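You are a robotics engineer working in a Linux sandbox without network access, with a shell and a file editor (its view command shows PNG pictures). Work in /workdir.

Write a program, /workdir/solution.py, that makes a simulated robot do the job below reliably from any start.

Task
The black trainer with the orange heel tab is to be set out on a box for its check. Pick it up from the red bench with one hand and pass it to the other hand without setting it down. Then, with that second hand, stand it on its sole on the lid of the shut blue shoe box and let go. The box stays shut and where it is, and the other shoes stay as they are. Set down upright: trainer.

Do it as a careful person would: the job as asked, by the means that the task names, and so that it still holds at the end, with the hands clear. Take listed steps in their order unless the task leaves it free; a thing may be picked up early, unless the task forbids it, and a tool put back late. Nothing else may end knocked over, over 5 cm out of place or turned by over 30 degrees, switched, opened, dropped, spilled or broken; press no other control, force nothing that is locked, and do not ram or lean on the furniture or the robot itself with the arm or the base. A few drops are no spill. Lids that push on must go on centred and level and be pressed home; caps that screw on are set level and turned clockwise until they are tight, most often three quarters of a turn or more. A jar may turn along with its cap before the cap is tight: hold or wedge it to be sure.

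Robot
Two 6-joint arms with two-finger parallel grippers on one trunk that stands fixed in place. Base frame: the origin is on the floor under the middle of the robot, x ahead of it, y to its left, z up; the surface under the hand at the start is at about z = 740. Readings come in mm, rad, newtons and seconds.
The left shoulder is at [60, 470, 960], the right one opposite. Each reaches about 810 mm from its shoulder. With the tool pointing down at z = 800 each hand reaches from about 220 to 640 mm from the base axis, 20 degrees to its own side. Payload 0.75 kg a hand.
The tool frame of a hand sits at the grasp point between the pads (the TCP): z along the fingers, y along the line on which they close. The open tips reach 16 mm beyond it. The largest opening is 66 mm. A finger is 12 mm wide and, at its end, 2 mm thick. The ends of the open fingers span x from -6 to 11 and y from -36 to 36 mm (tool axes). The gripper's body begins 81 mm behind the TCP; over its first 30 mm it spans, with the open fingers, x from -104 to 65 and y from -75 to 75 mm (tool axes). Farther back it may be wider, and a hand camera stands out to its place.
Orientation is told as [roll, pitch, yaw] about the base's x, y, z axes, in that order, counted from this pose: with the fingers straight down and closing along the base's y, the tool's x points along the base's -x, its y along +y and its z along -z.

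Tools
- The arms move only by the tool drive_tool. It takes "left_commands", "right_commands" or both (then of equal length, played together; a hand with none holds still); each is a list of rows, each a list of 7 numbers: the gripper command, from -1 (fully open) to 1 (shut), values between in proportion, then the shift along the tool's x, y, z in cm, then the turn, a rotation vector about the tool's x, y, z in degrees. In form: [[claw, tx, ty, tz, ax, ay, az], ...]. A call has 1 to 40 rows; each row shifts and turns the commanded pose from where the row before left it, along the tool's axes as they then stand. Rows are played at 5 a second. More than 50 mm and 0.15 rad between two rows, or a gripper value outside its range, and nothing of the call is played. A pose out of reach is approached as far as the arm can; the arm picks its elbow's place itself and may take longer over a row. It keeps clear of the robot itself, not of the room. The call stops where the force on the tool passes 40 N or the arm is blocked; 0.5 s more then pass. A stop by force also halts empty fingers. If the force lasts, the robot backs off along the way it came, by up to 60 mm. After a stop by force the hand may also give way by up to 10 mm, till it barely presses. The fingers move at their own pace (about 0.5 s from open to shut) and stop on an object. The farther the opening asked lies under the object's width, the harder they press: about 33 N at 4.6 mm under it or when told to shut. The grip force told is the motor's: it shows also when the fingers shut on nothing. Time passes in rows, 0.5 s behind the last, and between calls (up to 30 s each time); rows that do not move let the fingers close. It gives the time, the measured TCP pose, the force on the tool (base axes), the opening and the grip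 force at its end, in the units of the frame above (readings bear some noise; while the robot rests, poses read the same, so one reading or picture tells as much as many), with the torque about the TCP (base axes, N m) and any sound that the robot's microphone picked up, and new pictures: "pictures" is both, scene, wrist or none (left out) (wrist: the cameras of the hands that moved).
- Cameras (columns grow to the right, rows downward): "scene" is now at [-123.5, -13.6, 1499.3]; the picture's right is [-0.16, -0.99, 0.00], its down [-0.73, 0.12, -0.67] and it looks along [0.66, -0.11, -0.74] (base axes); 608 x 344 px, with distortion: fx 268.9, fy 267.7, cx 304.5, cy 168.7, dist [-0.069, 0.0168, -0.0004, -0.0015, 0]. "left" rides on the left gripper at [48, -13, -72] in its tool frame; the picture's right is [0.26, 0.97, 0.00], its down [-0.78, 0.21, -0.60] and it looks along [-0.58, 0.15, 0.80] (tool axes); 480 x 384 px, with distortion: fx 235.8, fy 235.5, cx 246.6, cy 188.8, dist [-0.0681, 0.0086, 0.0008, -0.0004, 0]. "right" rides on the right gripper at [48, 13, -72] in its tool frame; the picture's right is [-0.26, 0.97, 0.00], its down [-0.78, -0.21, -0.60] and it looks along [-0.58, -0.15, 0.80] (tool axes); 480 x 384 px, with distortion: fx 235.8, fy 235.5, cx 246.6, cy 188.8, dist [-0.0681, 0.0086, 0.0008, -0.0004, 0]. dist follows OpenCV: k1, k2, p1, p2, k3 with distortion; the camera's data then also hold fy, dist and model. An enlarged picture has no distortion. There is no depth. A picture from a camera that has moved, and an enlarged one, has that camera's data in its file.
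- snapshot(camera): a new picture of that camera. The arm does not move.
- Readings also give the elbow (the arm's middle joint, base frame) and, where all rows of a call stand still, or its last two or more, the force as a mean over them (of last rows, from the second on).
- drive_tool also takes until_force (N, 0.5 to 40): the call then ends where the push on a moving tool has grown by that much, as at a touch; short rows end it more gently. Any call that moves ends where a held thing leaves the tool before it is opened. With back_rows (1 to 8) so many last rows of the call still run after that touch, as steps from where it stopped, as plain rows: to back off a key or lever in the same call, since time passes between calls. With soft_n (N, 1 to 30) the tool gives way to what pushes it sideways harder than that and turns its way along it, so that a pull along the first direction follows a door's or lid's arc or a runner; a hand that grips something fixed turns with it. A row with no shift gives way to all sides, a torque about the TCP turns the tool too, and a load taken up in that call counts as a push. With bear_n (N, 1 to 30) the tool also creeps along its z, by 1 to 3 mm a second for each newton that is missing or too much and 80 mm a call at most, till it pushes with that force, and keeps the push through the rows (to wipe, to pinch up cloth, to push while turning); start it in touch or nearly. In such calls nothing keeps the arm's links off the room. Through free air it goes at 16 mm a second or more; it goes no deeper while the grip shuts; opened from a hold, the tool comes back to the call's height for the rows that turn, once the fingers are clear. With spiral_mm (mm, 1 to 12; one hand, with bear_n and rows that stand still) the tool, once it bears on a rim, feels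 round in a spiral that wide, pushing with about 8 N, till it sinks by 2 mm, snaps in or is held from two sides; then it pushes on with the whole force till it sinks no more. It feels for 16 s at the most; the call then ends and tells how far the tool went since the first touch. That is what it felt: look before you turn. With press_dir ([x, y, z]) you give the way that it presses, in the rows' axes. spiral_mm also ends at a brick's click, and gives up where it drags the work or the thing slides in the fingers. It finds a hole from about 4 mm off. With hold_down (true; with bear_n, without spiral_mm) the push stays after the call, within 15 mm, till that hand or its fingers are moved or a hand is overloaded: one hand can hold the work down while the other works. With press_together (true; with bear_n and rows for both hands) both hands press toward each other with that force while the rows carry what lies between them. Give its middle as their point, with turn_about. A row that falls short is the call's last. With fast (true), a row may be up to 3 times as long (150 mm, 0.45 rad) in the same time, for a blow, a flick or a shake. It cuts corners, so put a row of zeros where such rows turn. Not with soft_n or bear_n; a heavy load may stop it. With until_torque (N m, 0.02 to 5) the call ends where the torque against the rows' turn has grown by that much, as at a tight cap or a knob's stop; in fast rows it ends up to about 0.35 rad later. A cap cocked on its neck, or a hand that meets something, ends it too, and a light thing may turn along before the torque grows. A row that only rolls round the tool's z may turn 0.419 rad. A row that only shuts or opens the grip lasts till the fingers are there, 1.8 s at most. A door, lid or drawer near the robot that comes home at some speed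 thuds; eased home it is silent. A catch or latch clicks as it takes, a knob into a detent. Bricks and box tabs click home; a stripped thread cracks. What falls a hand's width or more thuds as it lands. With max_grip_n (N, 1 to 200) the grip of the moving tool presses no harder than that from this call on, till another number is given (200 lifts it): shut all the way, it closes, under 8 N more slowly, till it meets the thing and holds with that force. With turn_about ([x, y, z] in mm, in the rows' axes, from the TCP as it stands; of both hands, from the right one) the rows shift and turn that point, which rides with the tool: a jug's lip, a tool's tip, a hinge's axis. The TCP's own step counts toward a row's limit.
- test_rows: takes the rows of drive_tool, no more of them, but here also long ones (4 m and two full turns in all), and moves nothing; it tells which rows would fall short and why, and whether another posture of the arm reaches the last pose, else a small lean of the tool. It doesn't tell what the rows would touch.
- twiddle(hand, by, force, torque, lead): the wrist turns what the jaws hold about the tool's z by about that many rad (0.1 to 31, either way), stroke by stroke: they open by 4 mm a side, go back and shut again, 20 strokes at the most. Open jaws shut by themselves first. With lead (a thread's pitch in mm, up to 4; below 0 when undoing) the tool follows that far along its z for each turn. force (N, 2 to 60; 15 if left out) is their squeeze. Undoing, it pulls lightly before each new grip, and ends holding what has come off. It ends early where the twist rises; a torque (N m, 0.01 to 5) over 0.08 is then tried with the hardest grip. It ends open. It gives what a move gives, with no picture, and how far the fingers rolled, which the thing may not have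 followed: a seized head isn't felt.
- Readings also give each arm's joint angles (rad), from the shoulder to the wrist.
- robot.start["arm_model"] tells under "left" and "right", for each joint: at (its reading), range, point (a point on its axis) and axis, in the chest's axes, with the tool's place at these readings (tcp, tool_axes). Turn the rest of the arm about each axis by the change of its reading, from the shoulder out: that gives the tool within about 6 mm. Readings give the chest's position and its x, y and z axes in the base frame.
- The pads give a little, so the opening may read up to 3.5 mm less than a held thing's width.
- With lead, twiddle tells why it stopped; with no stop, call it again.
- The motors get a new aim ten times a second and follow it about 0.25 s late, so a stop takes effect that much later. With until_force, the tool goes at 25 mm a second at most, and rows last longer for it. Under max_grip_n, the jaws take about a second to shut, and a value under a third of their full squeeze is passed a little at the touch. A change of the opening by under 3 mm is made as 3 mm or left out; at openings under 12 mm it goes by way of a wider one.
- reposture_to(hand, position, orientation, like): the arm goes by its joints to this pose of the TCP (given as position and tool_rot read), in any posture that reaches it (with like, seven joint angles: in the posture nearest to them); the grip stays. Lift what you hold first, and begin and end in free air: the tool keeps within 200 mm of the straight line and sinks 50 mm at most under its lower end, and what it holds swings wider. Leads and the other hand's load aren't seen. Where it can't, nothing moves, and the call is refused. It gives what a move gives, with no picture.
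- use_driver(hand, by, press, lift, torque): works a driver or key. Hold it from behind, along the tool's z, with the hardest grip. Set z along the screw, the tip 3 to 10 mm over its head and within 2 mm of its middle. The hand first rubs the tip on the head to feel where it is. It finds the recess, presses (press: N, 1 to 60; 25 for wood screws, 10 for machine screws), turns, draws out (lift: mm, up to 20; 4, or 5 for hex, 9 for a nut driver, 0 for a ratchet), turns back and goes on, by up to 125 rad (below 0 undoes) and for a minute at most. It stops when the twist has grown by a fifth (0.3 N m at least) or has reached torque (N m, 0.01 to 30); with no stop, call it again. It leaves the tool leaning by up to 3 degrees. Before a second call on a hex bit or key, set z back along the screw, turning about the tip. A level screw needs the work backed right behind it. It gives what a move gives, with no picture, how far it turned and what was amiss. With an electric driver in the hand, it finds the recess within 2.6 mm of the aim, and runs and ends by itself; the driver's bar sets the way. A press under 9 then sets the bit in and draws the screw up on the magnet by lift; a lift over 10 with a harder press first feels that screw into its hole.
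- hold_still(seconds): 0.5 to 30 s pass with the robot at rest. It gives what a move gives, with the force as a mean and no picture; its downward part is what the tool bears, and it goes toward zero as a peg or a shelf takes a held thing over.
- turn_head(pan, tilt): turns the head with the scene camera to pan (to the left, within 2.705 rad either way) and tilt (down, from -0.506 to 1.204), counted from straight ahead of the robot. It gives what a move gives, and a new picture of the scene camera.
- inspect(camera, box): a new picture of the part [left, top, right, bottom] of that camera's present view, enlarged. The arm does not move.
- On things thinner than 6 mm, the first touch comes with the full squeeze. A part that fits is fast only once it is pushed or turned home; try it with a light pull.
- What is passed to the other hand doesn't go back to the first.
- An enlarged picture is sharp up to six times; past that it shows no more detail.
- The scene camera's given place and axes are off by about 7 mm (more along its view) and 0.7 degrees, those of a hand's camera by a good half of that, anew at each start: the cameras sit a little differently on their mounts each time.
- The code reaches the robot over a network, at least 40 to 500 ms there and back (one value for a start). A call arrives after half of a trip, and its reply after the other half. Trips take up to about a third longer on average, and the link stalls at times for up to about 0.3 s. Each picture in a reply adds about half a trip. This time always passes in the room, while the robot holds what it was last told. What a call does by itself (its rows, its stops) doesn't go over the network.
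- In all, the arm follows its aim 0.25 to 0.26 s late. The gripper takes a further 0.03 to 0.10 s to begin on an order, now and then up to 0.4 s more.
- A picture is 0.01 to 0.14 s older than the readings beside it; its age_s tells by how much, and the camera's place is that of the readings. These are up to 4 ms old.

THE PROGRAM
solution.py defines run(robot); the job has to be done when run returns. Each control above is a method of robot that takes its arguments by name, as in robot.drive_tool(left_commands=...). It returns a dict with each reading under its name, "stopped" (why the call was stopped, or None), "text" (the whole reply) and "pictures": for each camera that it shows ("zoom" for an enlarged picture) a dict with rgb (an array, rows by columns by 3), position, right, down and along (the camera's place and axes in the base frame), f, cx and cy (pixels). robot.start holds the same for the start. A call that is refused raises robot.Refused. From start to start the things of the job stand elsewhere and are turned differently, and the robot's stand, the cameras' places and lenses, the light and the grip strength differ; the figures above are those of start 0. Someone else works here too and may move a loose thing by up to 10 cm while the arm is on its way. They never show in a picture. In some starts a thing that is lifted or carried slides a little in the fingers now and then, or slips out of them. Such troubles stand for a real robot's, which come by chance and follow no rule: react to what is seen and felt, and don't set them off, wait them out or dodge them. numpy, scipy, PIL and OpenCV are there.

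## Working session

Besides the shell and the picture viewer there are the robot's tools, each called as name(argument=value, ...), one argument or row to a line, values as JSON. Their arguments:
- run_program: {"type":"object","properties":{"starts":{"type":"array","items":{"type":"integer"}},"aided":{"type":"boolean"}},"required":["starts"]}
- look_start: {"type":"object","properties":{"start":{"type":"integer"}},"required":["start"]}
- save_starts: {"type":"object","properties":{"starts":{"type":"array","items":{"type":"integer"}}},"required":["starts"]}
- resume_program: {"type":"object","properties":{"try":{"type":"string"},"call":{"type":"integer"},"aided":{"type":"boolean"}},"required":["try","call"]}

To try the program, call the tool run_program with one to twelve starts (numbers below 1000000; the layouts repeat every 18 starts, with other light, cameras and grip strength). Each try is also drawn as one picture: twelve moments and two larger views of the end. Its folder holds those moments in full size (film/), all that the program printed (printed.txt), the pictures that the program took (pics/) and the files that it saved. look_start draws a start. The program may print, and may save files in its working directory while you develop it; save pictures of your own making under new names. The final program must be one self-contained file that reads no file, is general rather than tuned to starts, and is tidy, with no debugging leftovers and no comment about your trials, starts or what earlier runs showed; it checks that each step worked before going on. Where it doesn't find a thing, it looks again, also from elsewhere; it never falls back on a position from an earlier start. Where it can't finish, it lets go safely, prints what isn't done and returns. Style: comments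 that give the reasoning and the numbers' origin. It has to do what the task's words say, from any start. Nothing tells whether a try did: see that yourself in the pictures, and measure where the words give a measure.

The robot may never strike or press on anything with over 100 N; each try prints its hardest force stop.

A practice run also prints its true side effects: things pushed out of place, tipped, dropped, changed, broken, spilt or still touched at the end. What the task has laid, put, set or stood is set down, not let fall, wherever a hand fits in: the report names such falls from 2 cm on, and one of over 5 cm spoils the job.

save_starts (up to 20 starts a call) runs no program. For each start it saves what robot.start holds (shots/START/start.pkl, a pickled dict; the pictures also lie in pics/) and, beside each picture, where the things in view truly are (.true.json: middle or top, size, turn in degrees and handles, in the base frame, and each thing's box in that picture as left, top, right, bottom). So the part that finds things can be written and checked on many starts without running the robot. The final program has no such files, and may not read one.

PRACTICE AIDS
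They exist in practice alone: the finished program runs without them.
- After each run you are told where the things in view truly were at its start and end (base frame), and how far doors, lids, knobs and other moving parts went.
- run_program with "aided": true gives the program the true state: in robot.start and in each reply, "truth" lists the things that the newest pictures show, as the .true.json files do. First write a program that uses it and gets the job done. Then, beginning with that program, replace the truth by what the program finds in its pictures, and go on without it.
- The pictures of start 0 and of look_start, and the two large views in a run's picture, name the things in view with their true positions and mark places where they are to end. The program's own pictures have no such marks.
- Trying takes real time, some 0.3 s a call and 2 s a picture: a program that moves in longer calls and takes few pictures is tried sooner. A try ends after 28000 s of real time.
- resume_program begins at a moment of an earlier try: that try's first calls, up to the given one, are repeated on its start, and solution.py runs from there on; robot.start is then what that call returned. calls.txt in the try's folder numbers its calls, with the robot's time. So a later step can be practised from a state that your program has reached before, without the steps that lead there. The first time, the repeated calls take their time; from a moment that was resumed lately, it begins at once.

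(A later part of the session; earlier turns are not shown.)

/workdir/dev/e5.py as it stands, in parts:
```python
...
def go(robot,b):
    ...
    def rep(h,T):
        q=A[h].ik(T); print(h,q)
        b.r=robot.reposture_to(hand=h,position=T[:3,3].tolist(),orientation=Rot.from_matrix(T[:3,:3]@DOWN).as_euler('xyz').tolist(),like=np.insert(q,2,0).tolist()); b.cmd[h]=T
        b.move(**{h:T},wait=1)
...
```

View /tmp/a.png

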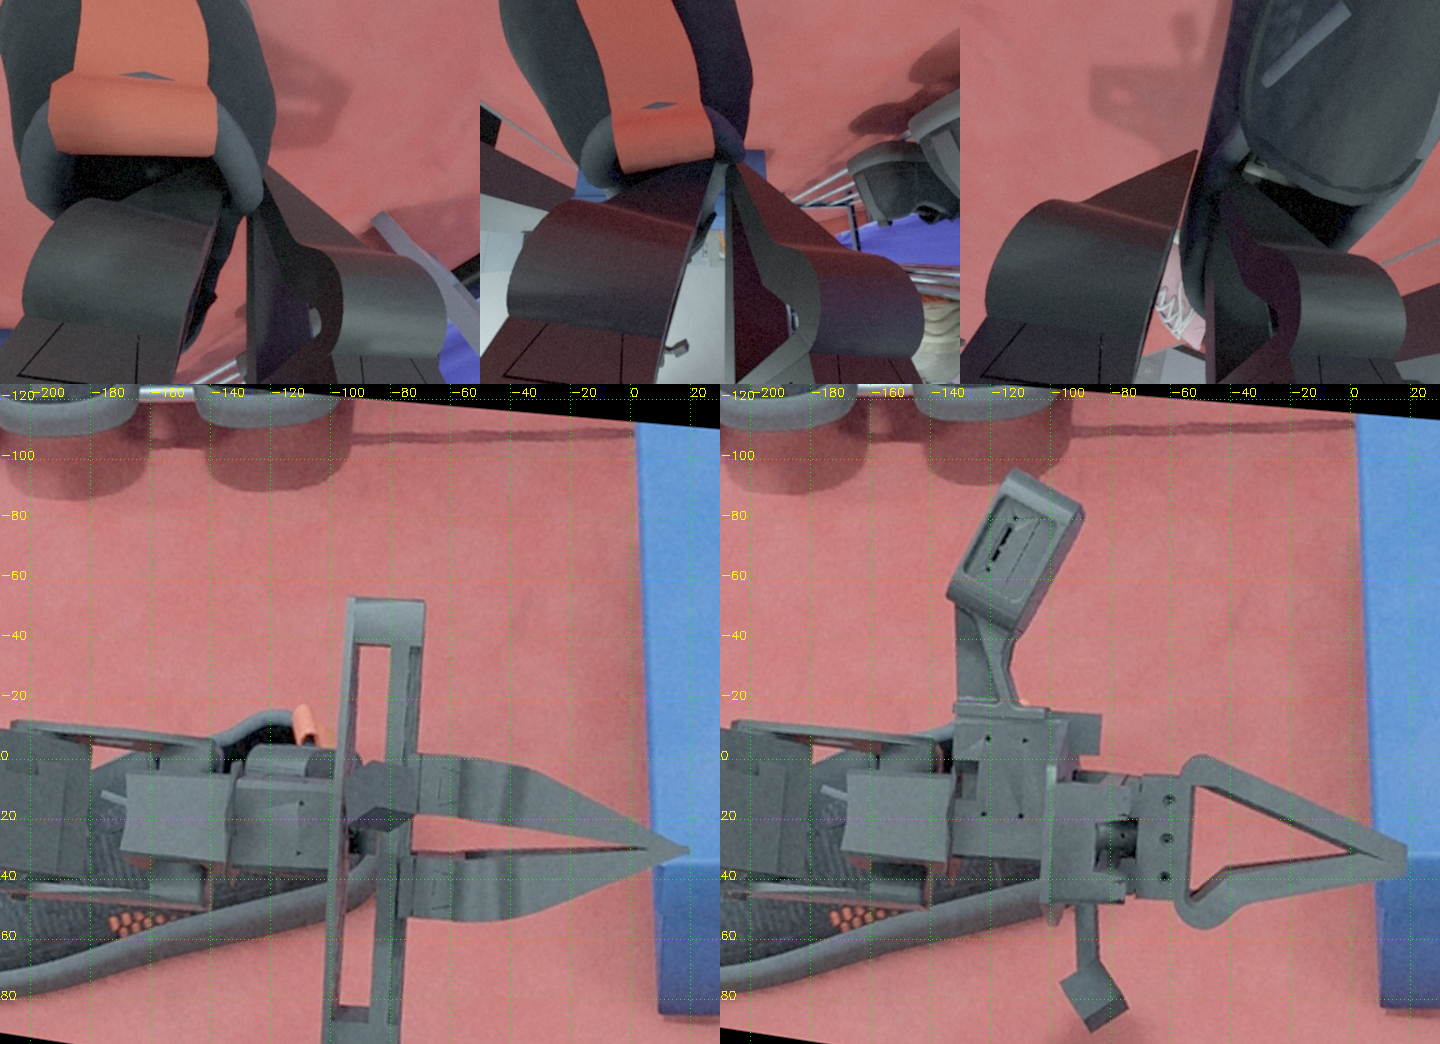

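```bash
cd /workdir/dev && cat > a_geo.py <<'EOF'
import itertools

import cv2
import numpy as np
from scipy.spatial.transform import Rotation

# ---------------------------------------------------------------- geometry
# Poses are 4 x 4 matrices; lengths are in mm and angles in degrees.

DOWN = np.diag([-1.0, 1.0, -1.0, 1.0])   # the tool with its fingers straight down


def shift(x=0.0, y=0.0, z=0.0):
    pose = np.eye(4)
    pose[:3, 3] = x, y, z
    return pose


def turn(x=0.0, y=0.0, z=0.0):
    """The turn with this rotation vector."""
    pose = np.eye(4)
    pose[:3, :3] = Rotation.from_rotvec([x, y, z], degrees=True).as_matrix()
    return pose


def inv(pose):
    return np.linalg.inv(pose)


def apply(pose, points):
    return np.asarray(points, float) @ pose[:3, :3].T + pose[:3, 3]


def step_to(a, b):
    """Shift and turn from pose a to pose b, in the axes of a: six numbers."""
    d = inv(a) @ b
    return np.r_[d[:3, 3], Rotation.from_matrix(d[:3, :3]).as_rotvec(degrees=True)]


def stepped(pose, step):
    return pose @ shift(*step[:3]) @ turn(*step[3:])


def apart(a, b):
    """Distance and angle between two poses."""
    step = step_to(a, b)
    return np.linalg.norm(step[:3]), np.linalg.norm(step[3:])


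def through(poses, mm, degrees):
    """The straight ways from pose to pose in steps of at most this size, without the first."""
    path = []
    for a, b in zip(poses, poses[1:]):
        distance, angle = apart(a, b)
        n = int(max(distance / mm, angle / degrees)) + 1
        path += [stepped(a, step_to(a, b) * k / n) for k in range(1, n + 1)]
    return path


def heading(pose):
    return np.degrees(np.arctan2(pose[1, 0], pose[0, 0]))


def tilt(pose):
    return np.degrees(np.arccos(np.clip(pose[2, 2], -1, 1)))


def block(xs, ys, zs):
    return np.array(list(itertools.product(xs, ys, zs)), float)


EOF
cat > c_vis.py <<'EOF'
# ---------------------------------------------------------------- seeing

class View:
    """A picture without distortion, its camera, and what its colours can be."""

    def __init__(self, picture, camera=None):
        self.focal = np.array([picture["f"], picture.get("fy", picture["f"])])
        self.middle = np.array([picture["cx"], picture["cy"]])
        self.camera = camera_of(picture) if camera is None else camera
        self.rgb = picture["rgb"]
        if picture.get("dist") is not None:
            matrix = np.vstack([np.c_[np.diag(self.focal), self.middle], [0, 0, 1]])
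            self.rgb = cv2.undistort(self.rgb, matrix, np.asarray(picture["dist"], float))
        r, g, b = cv2.split(cv2.GaussianBlur(self.rgb.astype(np.float32), (0, 0), 0.8))
        self.value = np.maximum(np.maximum(r, g), b)
        # Ratios hold up in shadow: about 0.45 on bench and box, under 0.15 on black cloth.
        # The 15 keeps the grain of dark pixels from counting as colour.
        redness = (r - g) / (r + g + 15)
        blueness = (b - r) / (b + r + 15)
        self.red = redness > 0.25
        # The box is azure; the banner behind the bench is violet, with no more green than red.
        self.blue = (blueness > 0.25) & (g - r > 0.2 * (b - r))
        self.blueness = blueness
        # Orange has more green over its blue than the bench has.
        warmth = (g - b) / (r + 15)
        bench = np.median(warmth[self.red]) if self.red.any() else 0.0
        self.orange = (redness > 0.2) & (warmth > min(bench, 0.05) + 0.09)
        self.dark = (redness < 0.2) & (blueness < 0.22) & (self.value < 100)

    def project(self, points):
        local = (points - self.camera[:3, 3]) @ self.camera[:3, :3]
        return local[..., :2] / np.maximum(local[..., 2:], 3.0) * self.focal + self.middle

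    def mask(self, shape, pose):
        """The pixels that a shape covers."""
        mask = np.zeros(self.value.shape, np.uint8)
        for piece in shape:
            points = apply(pose, piece)
            if ((points - self.camera[:3, 3]) @ self.camera[:3, 2]).max() > 3:
                corners = np.round(self.project(points) * 16).astype(np.int32)
                cv2.fillConvexPoly(mask, cv2.convexHull(corners), 1, shift=4)
        return mask

    def outline(self, shape, pose):
        """Points every 4 px on a shape's outline: in the shape's frame, as pixels, and normals."""
        ends = []
        for piece in shape:
            pixels = self.project(apply(pose, piece)).astype(np.float32)
            hull = cv2.convexHull(pixels, returnPoints=False)[:, 0]
            ends.append(np.stack([piece[hull], piece[np.roll(hull, -1)]]))
        a, b = np.concatenate(ends, axis=1)
        along = self.project(apply(pose, b)) - self.project(apply(pose, a))
        length = np.linalg.norm(along, axis=1)
        count = np.minimum(np.round(length / 4), 60).astype(int)
        side = np.repeat(np.arange(len(a)), count)
        part = (np.arange(len(side)) - (np.cumsum(count) - count)[side] + 0.5) / count[side]
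        points = a[side] + (b - a)[side] * part[:, None]
        normals = along[side, ::-1] * [1, -1] / length[side, None]
        pixels = self.project(apply(pose, points))
        free = 1 - self.mask(shape, pose)
        outer = sample(free, pixels[:, None] + normals[:, None] * [[2], [5]]).min(axis=1) > 0.7
        return points[outer], pixels[outer], normals[outer]


def camera_of(picture):
    pose = shift(*picture["position"])
    axes = np.array([picture["right"], picture["down"], picture["along"]]).T
    pose[:3, :3] = Rotation.from_matrix(axes).as_matrix()
    return pose


def sample(image, pixels):
    """The image at a two-dimensional array of pixels; zero outside it."""
    if pixels.size == 0:
        return np.zeros(pixels.shape[:-1], np.float32)
    return cv2.remap(np.asarray(image, np.float32), pixels.astype(np.float32), None,
                     cv2.INTER_LINEAR)


class Matcher:
    """Lays the outline of a known shape onto the edge of its colour in one view."""

    def __init__(self, view, shape, colour, contrast, hidden=None):
        """colour marks what may be the shape; contrast rises from the shape outward."""
        self.view, self.shape, self.contrast = view, shape, contrast
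        self.colour = colour.astype(np.float32)
        self.shown = np.ones_like(self.colour) if hidden is None else np.float32(hidden == 0)

    def edges(self, pose, reach):
        """For each outline point in sight, the way along its normal to an edge, or nan."""
        points, pixels, normals = self.view.outline(self.shape, pose)
        ways = np.arange(-reach - 4, reach + 5.0)
        lines = pixels[:, None] + ways[:, None] * normals[:, None]
        shown = sample(self.shown, lines) > 0.9
        keep = shown[:, reach + 1] & shown[:, reach + 7]
        points, normals, lines, shown = points[keep], normals[keep], lines[keep], shown[keep]
        colour = sample(self.colour, lines) > 0.5
        inside, outside = shown & colour, shown & ~colour
        rise = np.gradient(sample(self.contrast, lines), axis=1)
        i = np.arange(4, len(ways) - 4)
        edge = inside[:, i - 4] & inside[:, i - 3] & outside[:, i + 3] & outside[:, i + 4]
        merit = edge * rise[:, i] * (1 - 0.6 * (ways[i] / reach) ** 2)
        near = i[merit.argmax(axis=1)][:, None] + np.arange(-2, 3)
        weight = np.maximum(np.take_along_axis(rise, near, axis=1), 1e-4) ** 2
        way = (weight * ways[near]).sum(axis=1) / weight.sum(axis=1)
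        way[merit.max(axis=1) <= 0] = np.nan
        return points, normals, way, outside[:, reach]

    def fit(self, guess, spread, reach=30, start=None, pivot=(0, 0, 0)):
        """The pose that fits best, and its Match.

        spread tells how far off the guess may be, along and about the shape's axes at the
        pivot: what the outline leaves open stays as guessed.
        """
        pose = guess if start is None else start
        at = shift(*pivot)
        firmness = 1 / np.asarray(spread, float) ** 2
        for reach in np.geomspace(reach, 5, 8).round().astype(int):
            points, normals, way, _ = self.edges(pose, reach)
            found = np.isfinite(way)
            points, normals, way = points[found], normals[found], way[found]
            here = self.view.project(apply(pose, points))
            moved = self.view.project(apply(pose, points + 0.1 * np.eye(3)[:, None]))
            per_mm = ((moved - here) * normals).sum(axis=2).T / 0.1
            slope = np.c_[per_mm, np.radians(np.cross(points - pivot, per_mm))]
            to_guess = step_to(pose @ at, guess @ at)
            step = np.zeros(6)
            for scale in (reach / 2, reach / 4, reach / 4):   # stray edges lose their weight
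                weight = 1 / (1 + ((way - slope @ step) / scale) ** 2) ** 2 / (reach / 2) ** 2
                step = np.linalg.solve(slope.T @ (slope * weight[:, None]) + np.diag(firmness),
                                       slope.T @ (weight * way) + firmness * to_guess)
            pose = stepped(pose @ at, step) @ inv(at)
        return Match(self, pose)


class Match:
    """How well a pose agrees with the picture."""

    def __init__(self, matcher, pose):
        self.pose = pose
        points, _, way, astray = matcher.edges(pose, 8)
        # The shapes are true to about 2 mm, and edges are found to about a pixel.
        distance = np.linalg.norm(apply(pose, points) - matcher.view.camera[:3, 3], axis=1)
        on_edge = np.abs(way) < np.maximum(1.5, 2 * matcher.view.focal[0] / distance)
        self.count = int(on_edge.sum())
        # An outline that lies over the background speaks against the pose; one that runs
        # through other dark things says nothing.
        self.score = (self.count - 2 * (astray & ~on_edge).sum()) / max(len(way), 30)


EOF
cat > fitfinger.py <<'EOF'
import pickle
exec(open('a_geo.py').read()); exec(open('c_vis.py').read())
np.set_printoptions(suppress=True,precision=2,linewidth=150)
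def tool_pose(r,h):
    T=shift(*r[h+'_position']); T[:3,:3]=Rotation.from_euler('xyz',r[h+'_tool_rot']).as_matrix(); return T@DOWN
def tips(w,p):
    a,b,c,d,e,f,g=p
    return [np.vstack([block((a,b),(w/2,w/2+g),(16,)),block((c,d),(w/2+e,w/2+f),(-25,))])*[1,s,1] for s in(1,-1)]
def roots(w):
    return [block((-35,30),(w/2-2,w/2+32),(-22,-62))*[1,s,1] for s in(1,-1)]
D=[]
for s in range(18):
    r=pickle.load(open(f'../shots/{s}/start.pkl','rb'))
    for h in('left','right'):
        D.append((s,h,View(r['pictures'][h],inv(tool_pose(r,h))@camera_of(r['pictures'][h])),r[h+'_width']))
def fitall(p):
    out=[]
    for s,h,v,w in D:
        m=Matcher(v,tips(w,p),v.dark,v.value,v.mask(roots(w),np.eye(4)))
        out.append((m,m.fit(np.eye(4),[4,4,4,.4,.4,.4],20,pivot=v.camera[:3,3])))
    return out
p=np.array([-5,5,-22,15,3.5,19,2.5])
from scipy.optimize import least_squares
for it in range(3):
    F=fitall(p); S=np.array([step_to(np.eye(4),f.pose) for m,f in F])
    print(p,np.mean([f.score for m,f in F]),S[::2].mean(0),S[1::2].mean(0),S.std(0))
    break
ims=[]
for m,f in F[:6]:
    im=(255*(m.view.rgb/255)**.6).astype(np.uint8); im[m.shown==0]//=2; im[m.view.dark,2]=160
    for q in m.view.outline(m.shape,f.pose)[1]: cv2.circle(im,tuple(np.round(q).astype(int)),1,(0,255,0),-1)
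    ims.append(im)
cv2.imwrite('/tmp/a.png',np.vstack([np.hstack(ims[0::2]),np.hstack(ims[1::2])])[...,::-1])
EOF
python3 fitfinger.py
```

```text
[ -5.    5.  -22.   15.    3.5  19.    2.5] 0.834600338171641 [ 3.01 -0.03 -1.44 -0.06  0.05  0.09] [ 3.35 -0.16 -1.15  0.06  0.05 -0.06] [3.12 2.68 2.96 0.09 0.05 0.13]
```

View /tmp/a.png

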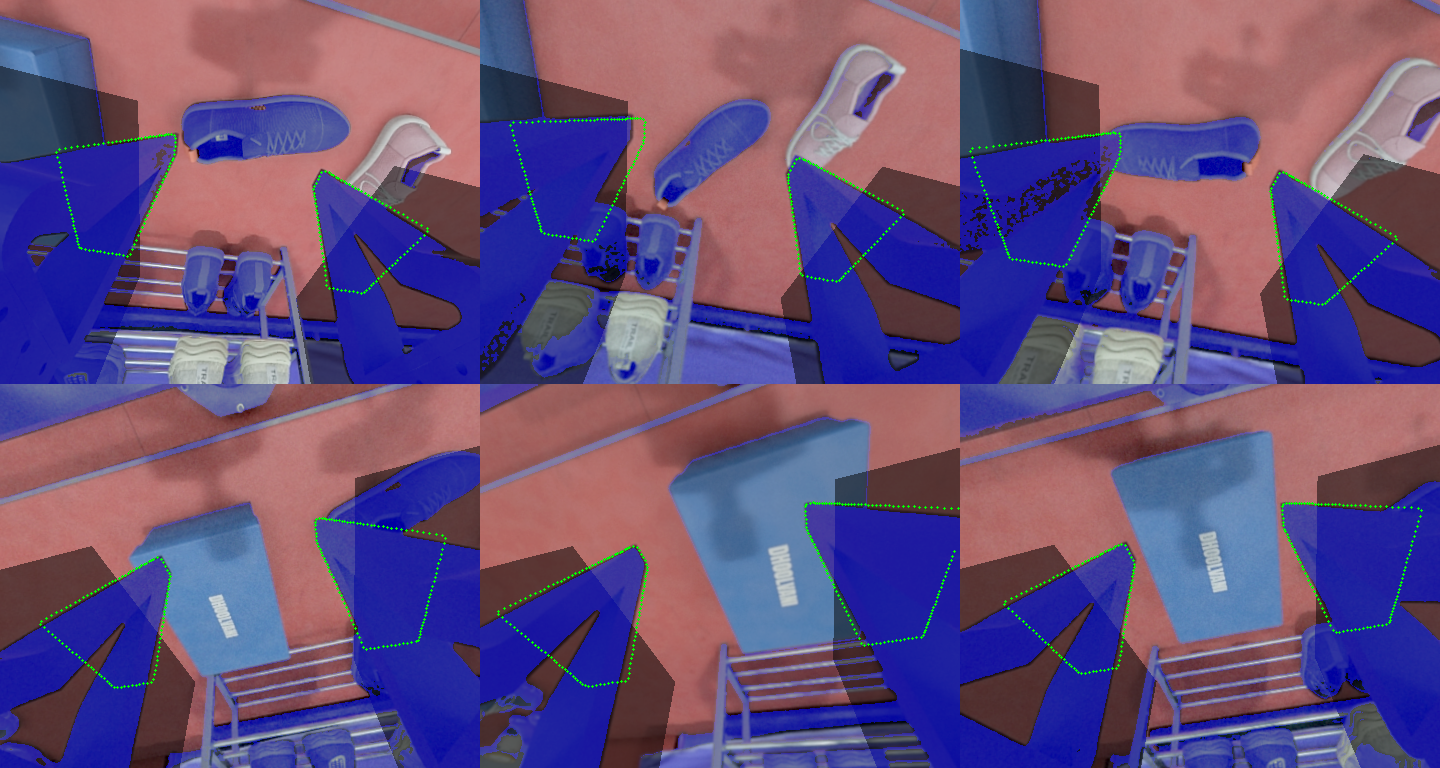

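```bash
cd /workdir; ls -la . dev runs; cat dev/a_geo.py; cat dev/c_vis.py
```

```text
.:
total 44
drwxr-xr-x  7 agent agent  4096 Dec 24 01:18 .
drwxr-xr-x 22 root  root   4096 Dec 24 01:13 ..
drwxr-xr-x  2 agent agent  4096 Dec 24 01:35 dev
drwxr-xr-x  2 agent agent  4096 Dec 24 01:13 pics
drwxr-xr-x 20 agent agent  4096 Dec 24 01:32 runs
drwxr-xr-x 20 agent agent  4096 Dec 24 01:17 shots
-rw-r--r--  1 agent agent 16293 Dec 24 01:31 solution.py
drwxr-xr-x  3 agent agent  4096 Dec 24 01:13 start0

dev:
total 288688
drwxr-xr-x 2 agent agent      4096 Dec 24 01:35 .
drwxr-xr-x 7 agent agent      4096 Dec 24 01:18 ..
-rw-r--r-- 1 agent agent      1814 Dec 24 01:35 a_geo.py
-rw-r--r-- 1 agent agent      7833 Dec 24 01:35 c_vis.py
-rw-r--r-- 1 agent agent      1268 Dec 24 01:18 e1.py
-rw-r--r-- 1 agent agent      2947 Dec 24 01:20 e2.py
-rw-r--r-- 1 agent agent       741 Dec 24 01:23 e3.py
-rw-r--r-- 1 agent agent      2257 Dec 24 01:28 e4.py
-rw-r--r-- 1 agent agent      3166 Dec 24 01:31 e5.py
-rw-r--r-- 1 agent agent      1547 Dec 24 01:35 fitfinger.py
-rw-r--r-- 1 agent agent      4502 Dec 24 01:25 fitshape.py
-rw-r--r-- 1 agent agent      5503 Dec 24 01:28 lib0.py
-rw-r--r-- 1 agent agent       689 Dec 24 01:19 mont.py
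-rw-r--r-- 1 agent agent 295523738 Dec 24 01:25 shape.pkl
-rw-r--r-- 1 agent agent      4103 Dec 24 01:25 shape0.py
-rw-r--r-- 1 agent agent       709 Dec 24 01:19 t_ik.py
-rw-r--r-- 1 agent agent      1160 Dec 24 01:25 trk0.py
-rw-r--r-- 1 agent agent      2361 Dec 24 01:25 vis0.py

runs:
total 80
drwxr-xr-x 20 agent agent 4096 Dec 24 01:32 .
drwxr-xr-x  7 agent agent 4096 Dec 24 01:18 ..
drwxr-xr-x  4 agent agent 4096 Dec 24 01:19 002_start0
drwxr-xr-x  4 agent agent 4096 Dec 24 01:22 003_start0
drwxr-xr-x  4 agent agent 4096 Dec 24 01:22 003_start12
drwxr-xr-x  4 agent agent 4096 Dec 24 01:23 004_start0
drwxr-xr-x  4 agent agent 4096 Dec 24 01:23 004_start1
drwxr-xr-x  4 agent agent 4096 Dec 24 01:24 004_start10
drwxr-xr-x  4 agent agent 4096 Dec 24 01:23 004_start11
drwxr-xr-x  4 agent agent 4096 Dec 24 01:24 004_start12
drwxr-xr-x  4 agent agent 4096 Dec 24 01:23 004_start13
drwxr-xr-x  4 agent agent 4096 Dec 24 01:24 004_start17
drwxr-xr-x  4 agent agent 4096 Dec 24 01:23 004_start2
drwxr-xr-x  4 agent agent 4096 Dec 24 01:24 004_start3
drwxr-xr-x  4 agent agent 4096 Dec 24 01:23 004_start4
drwxr-xr-x  4 agent agent 4096 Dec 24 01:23 004_start5
drwxr-xr-x  4 agent agent 4096 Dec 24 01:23 004_start8
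drwxr-xr-x  4 agent agent 4096 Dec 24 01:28 005_start0
drwxr-xr-x  4 agent agent 4096 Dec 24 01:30 006_start2
drwxr-xr-x  4 agent agent 4096 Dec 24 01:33 007_start2
import itertools

import cv2
import numpy as np
from scipy.spatial.transform import Rotation

# ---------------------------------------------------------------- geometry
# Poses are 4 x 4 matrices; lengths are in mm and angles in degrees.

DOWN = np.diag([-1.0, 1.0, -1.0, 1.0])   # the tool with its fingers straight down


def shift(x=0.0, y=0.0, z=0.0):
    pose = np.eye(4)
    pose[:3, 3] = x, y, z
    return pose


def turn(x=0.0, y=0.0, z=0.0):
    """The turn with this rotation vector."""
    pose = np.eye(4)
    pose[:3, :3] = Rotation.from_rotvec([x, y, z], degrees=True).as_matrix()
    return pose


def inv(pose):
    return np.linalg.inv(pose)


def apply(pose, points):
    return np.asarray(points, float) @ pose[:3, :3].T + pose[:3, 3]


def step_to(a, b):
    """Shift and turn from pose a to pose b, in the axes of a: six numbers."""
    d = inv(a) @ b
    return np.r_[d[:3, 3], Rotation.from_matrix(d[:3, :3]).as_rotvec(degrees=True)]


def stepped(pose, step):
    return pose @ shift(*step[:3]) @ turn(*step[3:])


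def apart(a, b):
    """Distance and angle between two poses."""
    step = step_to(a, b)
    return np.linalg.norm(step[:3]), np.linalg.norm(step[3:])


def through(poses, mm, degrees):
    """The straight ways from pose to pose in steps of at most this size, without the first."""
    path = []
    for a, b in zip(poses, poses[1:]):
        distance, angle = apart(a, b)
        n = int(max(distance / mm, angle / degrees)) + 1
        path += [stepped(a, step_to(a, b) * k / n) for k in range(1, n + 1)]
    return path


def heading(pose):
    return np.degrees(np.arctan2(pose[1, 0], pose[0, 0]))


def tilt(pose):
    return np.degrees(np.arccos(np.clip(pose[2, 2], -1, 1)))


def block(xs, ys, zs):
    return np.array(list(itertools.product(xs, ys, zs)), float)


# ---------------------------------------------------------------- seeing

class View:
    """A picture without distortion, its camera, and what its colours can be."""

    def __init__(self, picture, camera=None):
        self.focal = np.array([picture["f"], picture.get("fy", picture["f"])])
        self.middle = np.array([picture["cx"], picture["cy"]])
        self.camera = camera_of(picture) if camera is None else camera
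        self.rgb = picture["rgb"]
        if picture.get("dist") is not None:
            matrix = np.vstack([np.c_[np.diag(self.focal), self.middle], [0, 0, 1]])
            self.rgb = cv2.undistort(self.rgb, matrix, np.asarray(picture["dist"], float))
        r, g, b = cv2.split(cv2.GaussianBlur(self.rgb.astype(np.float32), (0, 0), 0.8))
        self.value = np.maximum(np.maximum(r, g), b)
        # Ratios hold up in shadow: about 0.45 on bench and box, under 0.15 on black cloth.
        # The 15 keeps the grain of dark pixels from counting as colour.
        redness = (r - g) / (r + g + 15)
        blueness = (b - r) / (b + r + 15)
        self.red = redness > 0.25
        # The box is azure; the banner behind the bench is violet, with no more green than red.
        self.blue = (blueness > 0.25) & (g - r > 0.2 * (b - r))
        self.blueness = blueness
        # Orange has more green over its blue than the bench has.
        warmth = (g - b) / (r + 15)
        bench = np.median(warmth[self.red]) if self.red.any() else 0.0
        self.orange = (redness > 0.2) & (warmth > min(bench, 0.05) + 0.09)
        self.dark = (redness < 0.2) & (blueness < 0.22) & (self.value < 100)

    def project(self, points):
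        local = (points - self.camera[:3, 3]) @ self.camera[:3, :3]
        return local[..., :2] / np.maximum(local[..., 2:], 3.0) * self.focal + self.middle

    def mask(self, shape, pose):
        """The pixels that a shape covers."""
        mask = np.zeros(self.value.shape, np.uint8)
        for piece in shape:
            points = apply(pose, piece)
            if ((points - self.camera[:3, 3]) @ self.camera[:3, 2]).max() > 3:
                corners = np.round(self.project(points) * 16).astype(np.int32)
                cv2.fillConvexPoly(mask, cv2.convexHull(corners), 1, shift=4)
        return mask

    def outline(self, shape, pose):
        """Points every 4 px on a shape's outline: in the shape's frame, as pixels, and normals."""
        ends = []
        for piece in shape:
            pixels = self.project(apply(pose, piece)).astype(np.float32)
            hull = cv2.convexHull(pixels, returnPoints=False)[:, 0]
            ends.append(np.stack([piece[hull], piece[np.roll(hull, -1)]]))
        a, b = np.concatenate(ends, axis=1)
        along = self.project(apply(pose, b)) - self.project(apply(pose, a))
        length = np.linalg.norm(along, axis=1)
        count = np.minimum(np.round(length / 4), 60).astype(int)
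        side = np.repeat(np.arange(len(a)), count)
        part = (np.arange(len(side)) - (np.cumsum(count) - count)[side] + 0.5) / count[side]
        points = a[side] + (b - a)[side] * part[:, None]
        normals = along[side, ::-1] * [1, -1] / length[side, None]
        pixels = self.project(apply(pose, points))
        free = 1 - self.mask(shape, pose)
        outer = sample(free, pixels[:, None] + normals[:, None] * [[2], [5]]).min(axis=1) > 0.7
        return points[outer], pixels[outer], normals[outer]


def camera_of(picture):
    pose = shift(*picture["position"])
    axes = np.array([picture["right"], picture["down"], picture["along"]]).T
    pose[:3, :3] = Rotation.from_matrix(axes).as_matrix()
    return pose


def sample(image, pixels):
    """The image at a two-dimensional array of pixels; zero outside it."""
    if pixels.size == 0:
        return np.zeros(pixels.shape[:-1], np.float32)
    return cv2.remap(np.asarray(image, np.float32), pixels.astype(np.float32), None,
                     cv2.INTER_LINEAR)


class Matcher:
    """Lays the outline of a known shape onto the edge of its colour in one view."""

    def __init__(self, view, shape, colour, contrast, hidden=None):
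        """colour marks what may be the shape; contrast rises from the shape outward."""
        self.view, self.shape, self.contrast = view, shape, contrast
        self.colour = colour.astype(np.float32)
        self.shown = np.ones_like(self.colour) if hidden is None else np.float32(hidden == 0)

    def edges(self, pose, reach):
        """For each outline point in sight, the way along its normal to an edge, or nan."""
        points, pixels, normals = self.view.outline(self.shape, pose)
        ways = np.arange(-reach - 4, reach + 5.0)
        lines = pixels[:, None] + ways[:, None] * normals[:, None]
        shown = sample(self.shown, lines) > 0.9
        keep = shown[:, reach + 1] & shown[:, reach + 7]
        points, normals, lines, shown = points[keep], normals[keep], lines[keep], shown[keep]
        colour = sample(self.colour, lines) > 0.5
        inside, outside = shown & colour, shown & ~colour
        rise = np.gradient(sample(self.contrast, lines), axis=1)
        i = np.arange(4, len(ways) - 4)
        edge = inside[:, i - 4] & inside[:, i - 3] & outside[:, i + 3] & outside[:, i + 4]
        merit = edge * rise[:, i] * (1 - 0.6 * (ways[i] / reach) ** 2)
        near = i[merit.argmax(axis=1)][:, None] + np.arange(-2, 3)
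        weight = np.maximum(np.take_along_axis(rise, near, axis=1), 1e-4) ** 2
        way = (weight * ways[near]).sum(axis=1) / weight.sum(axis=1)
        way[merit.max(axis=1) <= 0] = np.nan
        return points, normals, way, outside[:, reach]

    def fit(self, guess, spread, reach=30, start=None, pivot=(0, 0, 0)):
        """The pose that fits best, and its Match.

        spread tells how far off the guess may be, along and about the shape's axes at the
        pivot: what the outline leaves open stays as guessed.
        """
        pose = guess if start is None else start
        at = shift(*pivot)
        firmness = 1 / np.asarray(spread, float) ** 2
        for reach in np.geomspace(reach, 5, 8).round().astype(int):
            points, normals, way, _ = self.edges(pose, reach)
            found = np.isfinite(way)
            points, normals, way = points[found], normals[found], way[found]
            here = self.view.project(apply(pose, points))
            moved = self.view.project(apply(pose, points + 0.1 * np.eye(3)[:, None]))
            per_mm = ((moved - here) * normals).sum(axis=2).T / 0.1
            slope = np.c_[per_mm, np.radians(np.cross(points - pivot, per_mm))]
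            to_guess = step_to(pose @ at, guess @ at)
            step = np.zeros(6)
            for scale in (reach / 2, reach / 4, reach / 4):   # stray edges lose their weight
                weight = 1 / (1 + ((way - slope @ step) / scale) ** 2) ** 2 / (reach / 2) ** 2
                step = np.linalg.solve(slope.T @ (slope * weight[:, None]) + np.diag(firmness),
                                       slope.T @ (weight * way) + firmness * to_guess)
            pose = stepped(pose @ at, step) @ inv(at)
        return Match(self, pose)


class Match:
    """How well a pose agrees with the picture."""

    def __init__(self, matcher, pose):
        self.pose = pose
        points, _, way, astray = matcher.edges(pose, 8)
        # The shapes are true to about 2 mm, and edges are found to about a pixel.
        distance = np.linalg.norm(apply(pose, points) - matcher.view.camera[:3, 3], axis=1)
        on_edge = np.abs(way) < np.maximum(1.5, 2 * matcher.view.focal[0] / distance)
        self.count = int(on_edge.sum())
        # An outline that lies over the background speaks against the pose; one that runs
        # through other dark things says nothing.
        self.score = (self.count - 2 * (astray & ~on_edge).sum()) / max(len(way), 30)
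```

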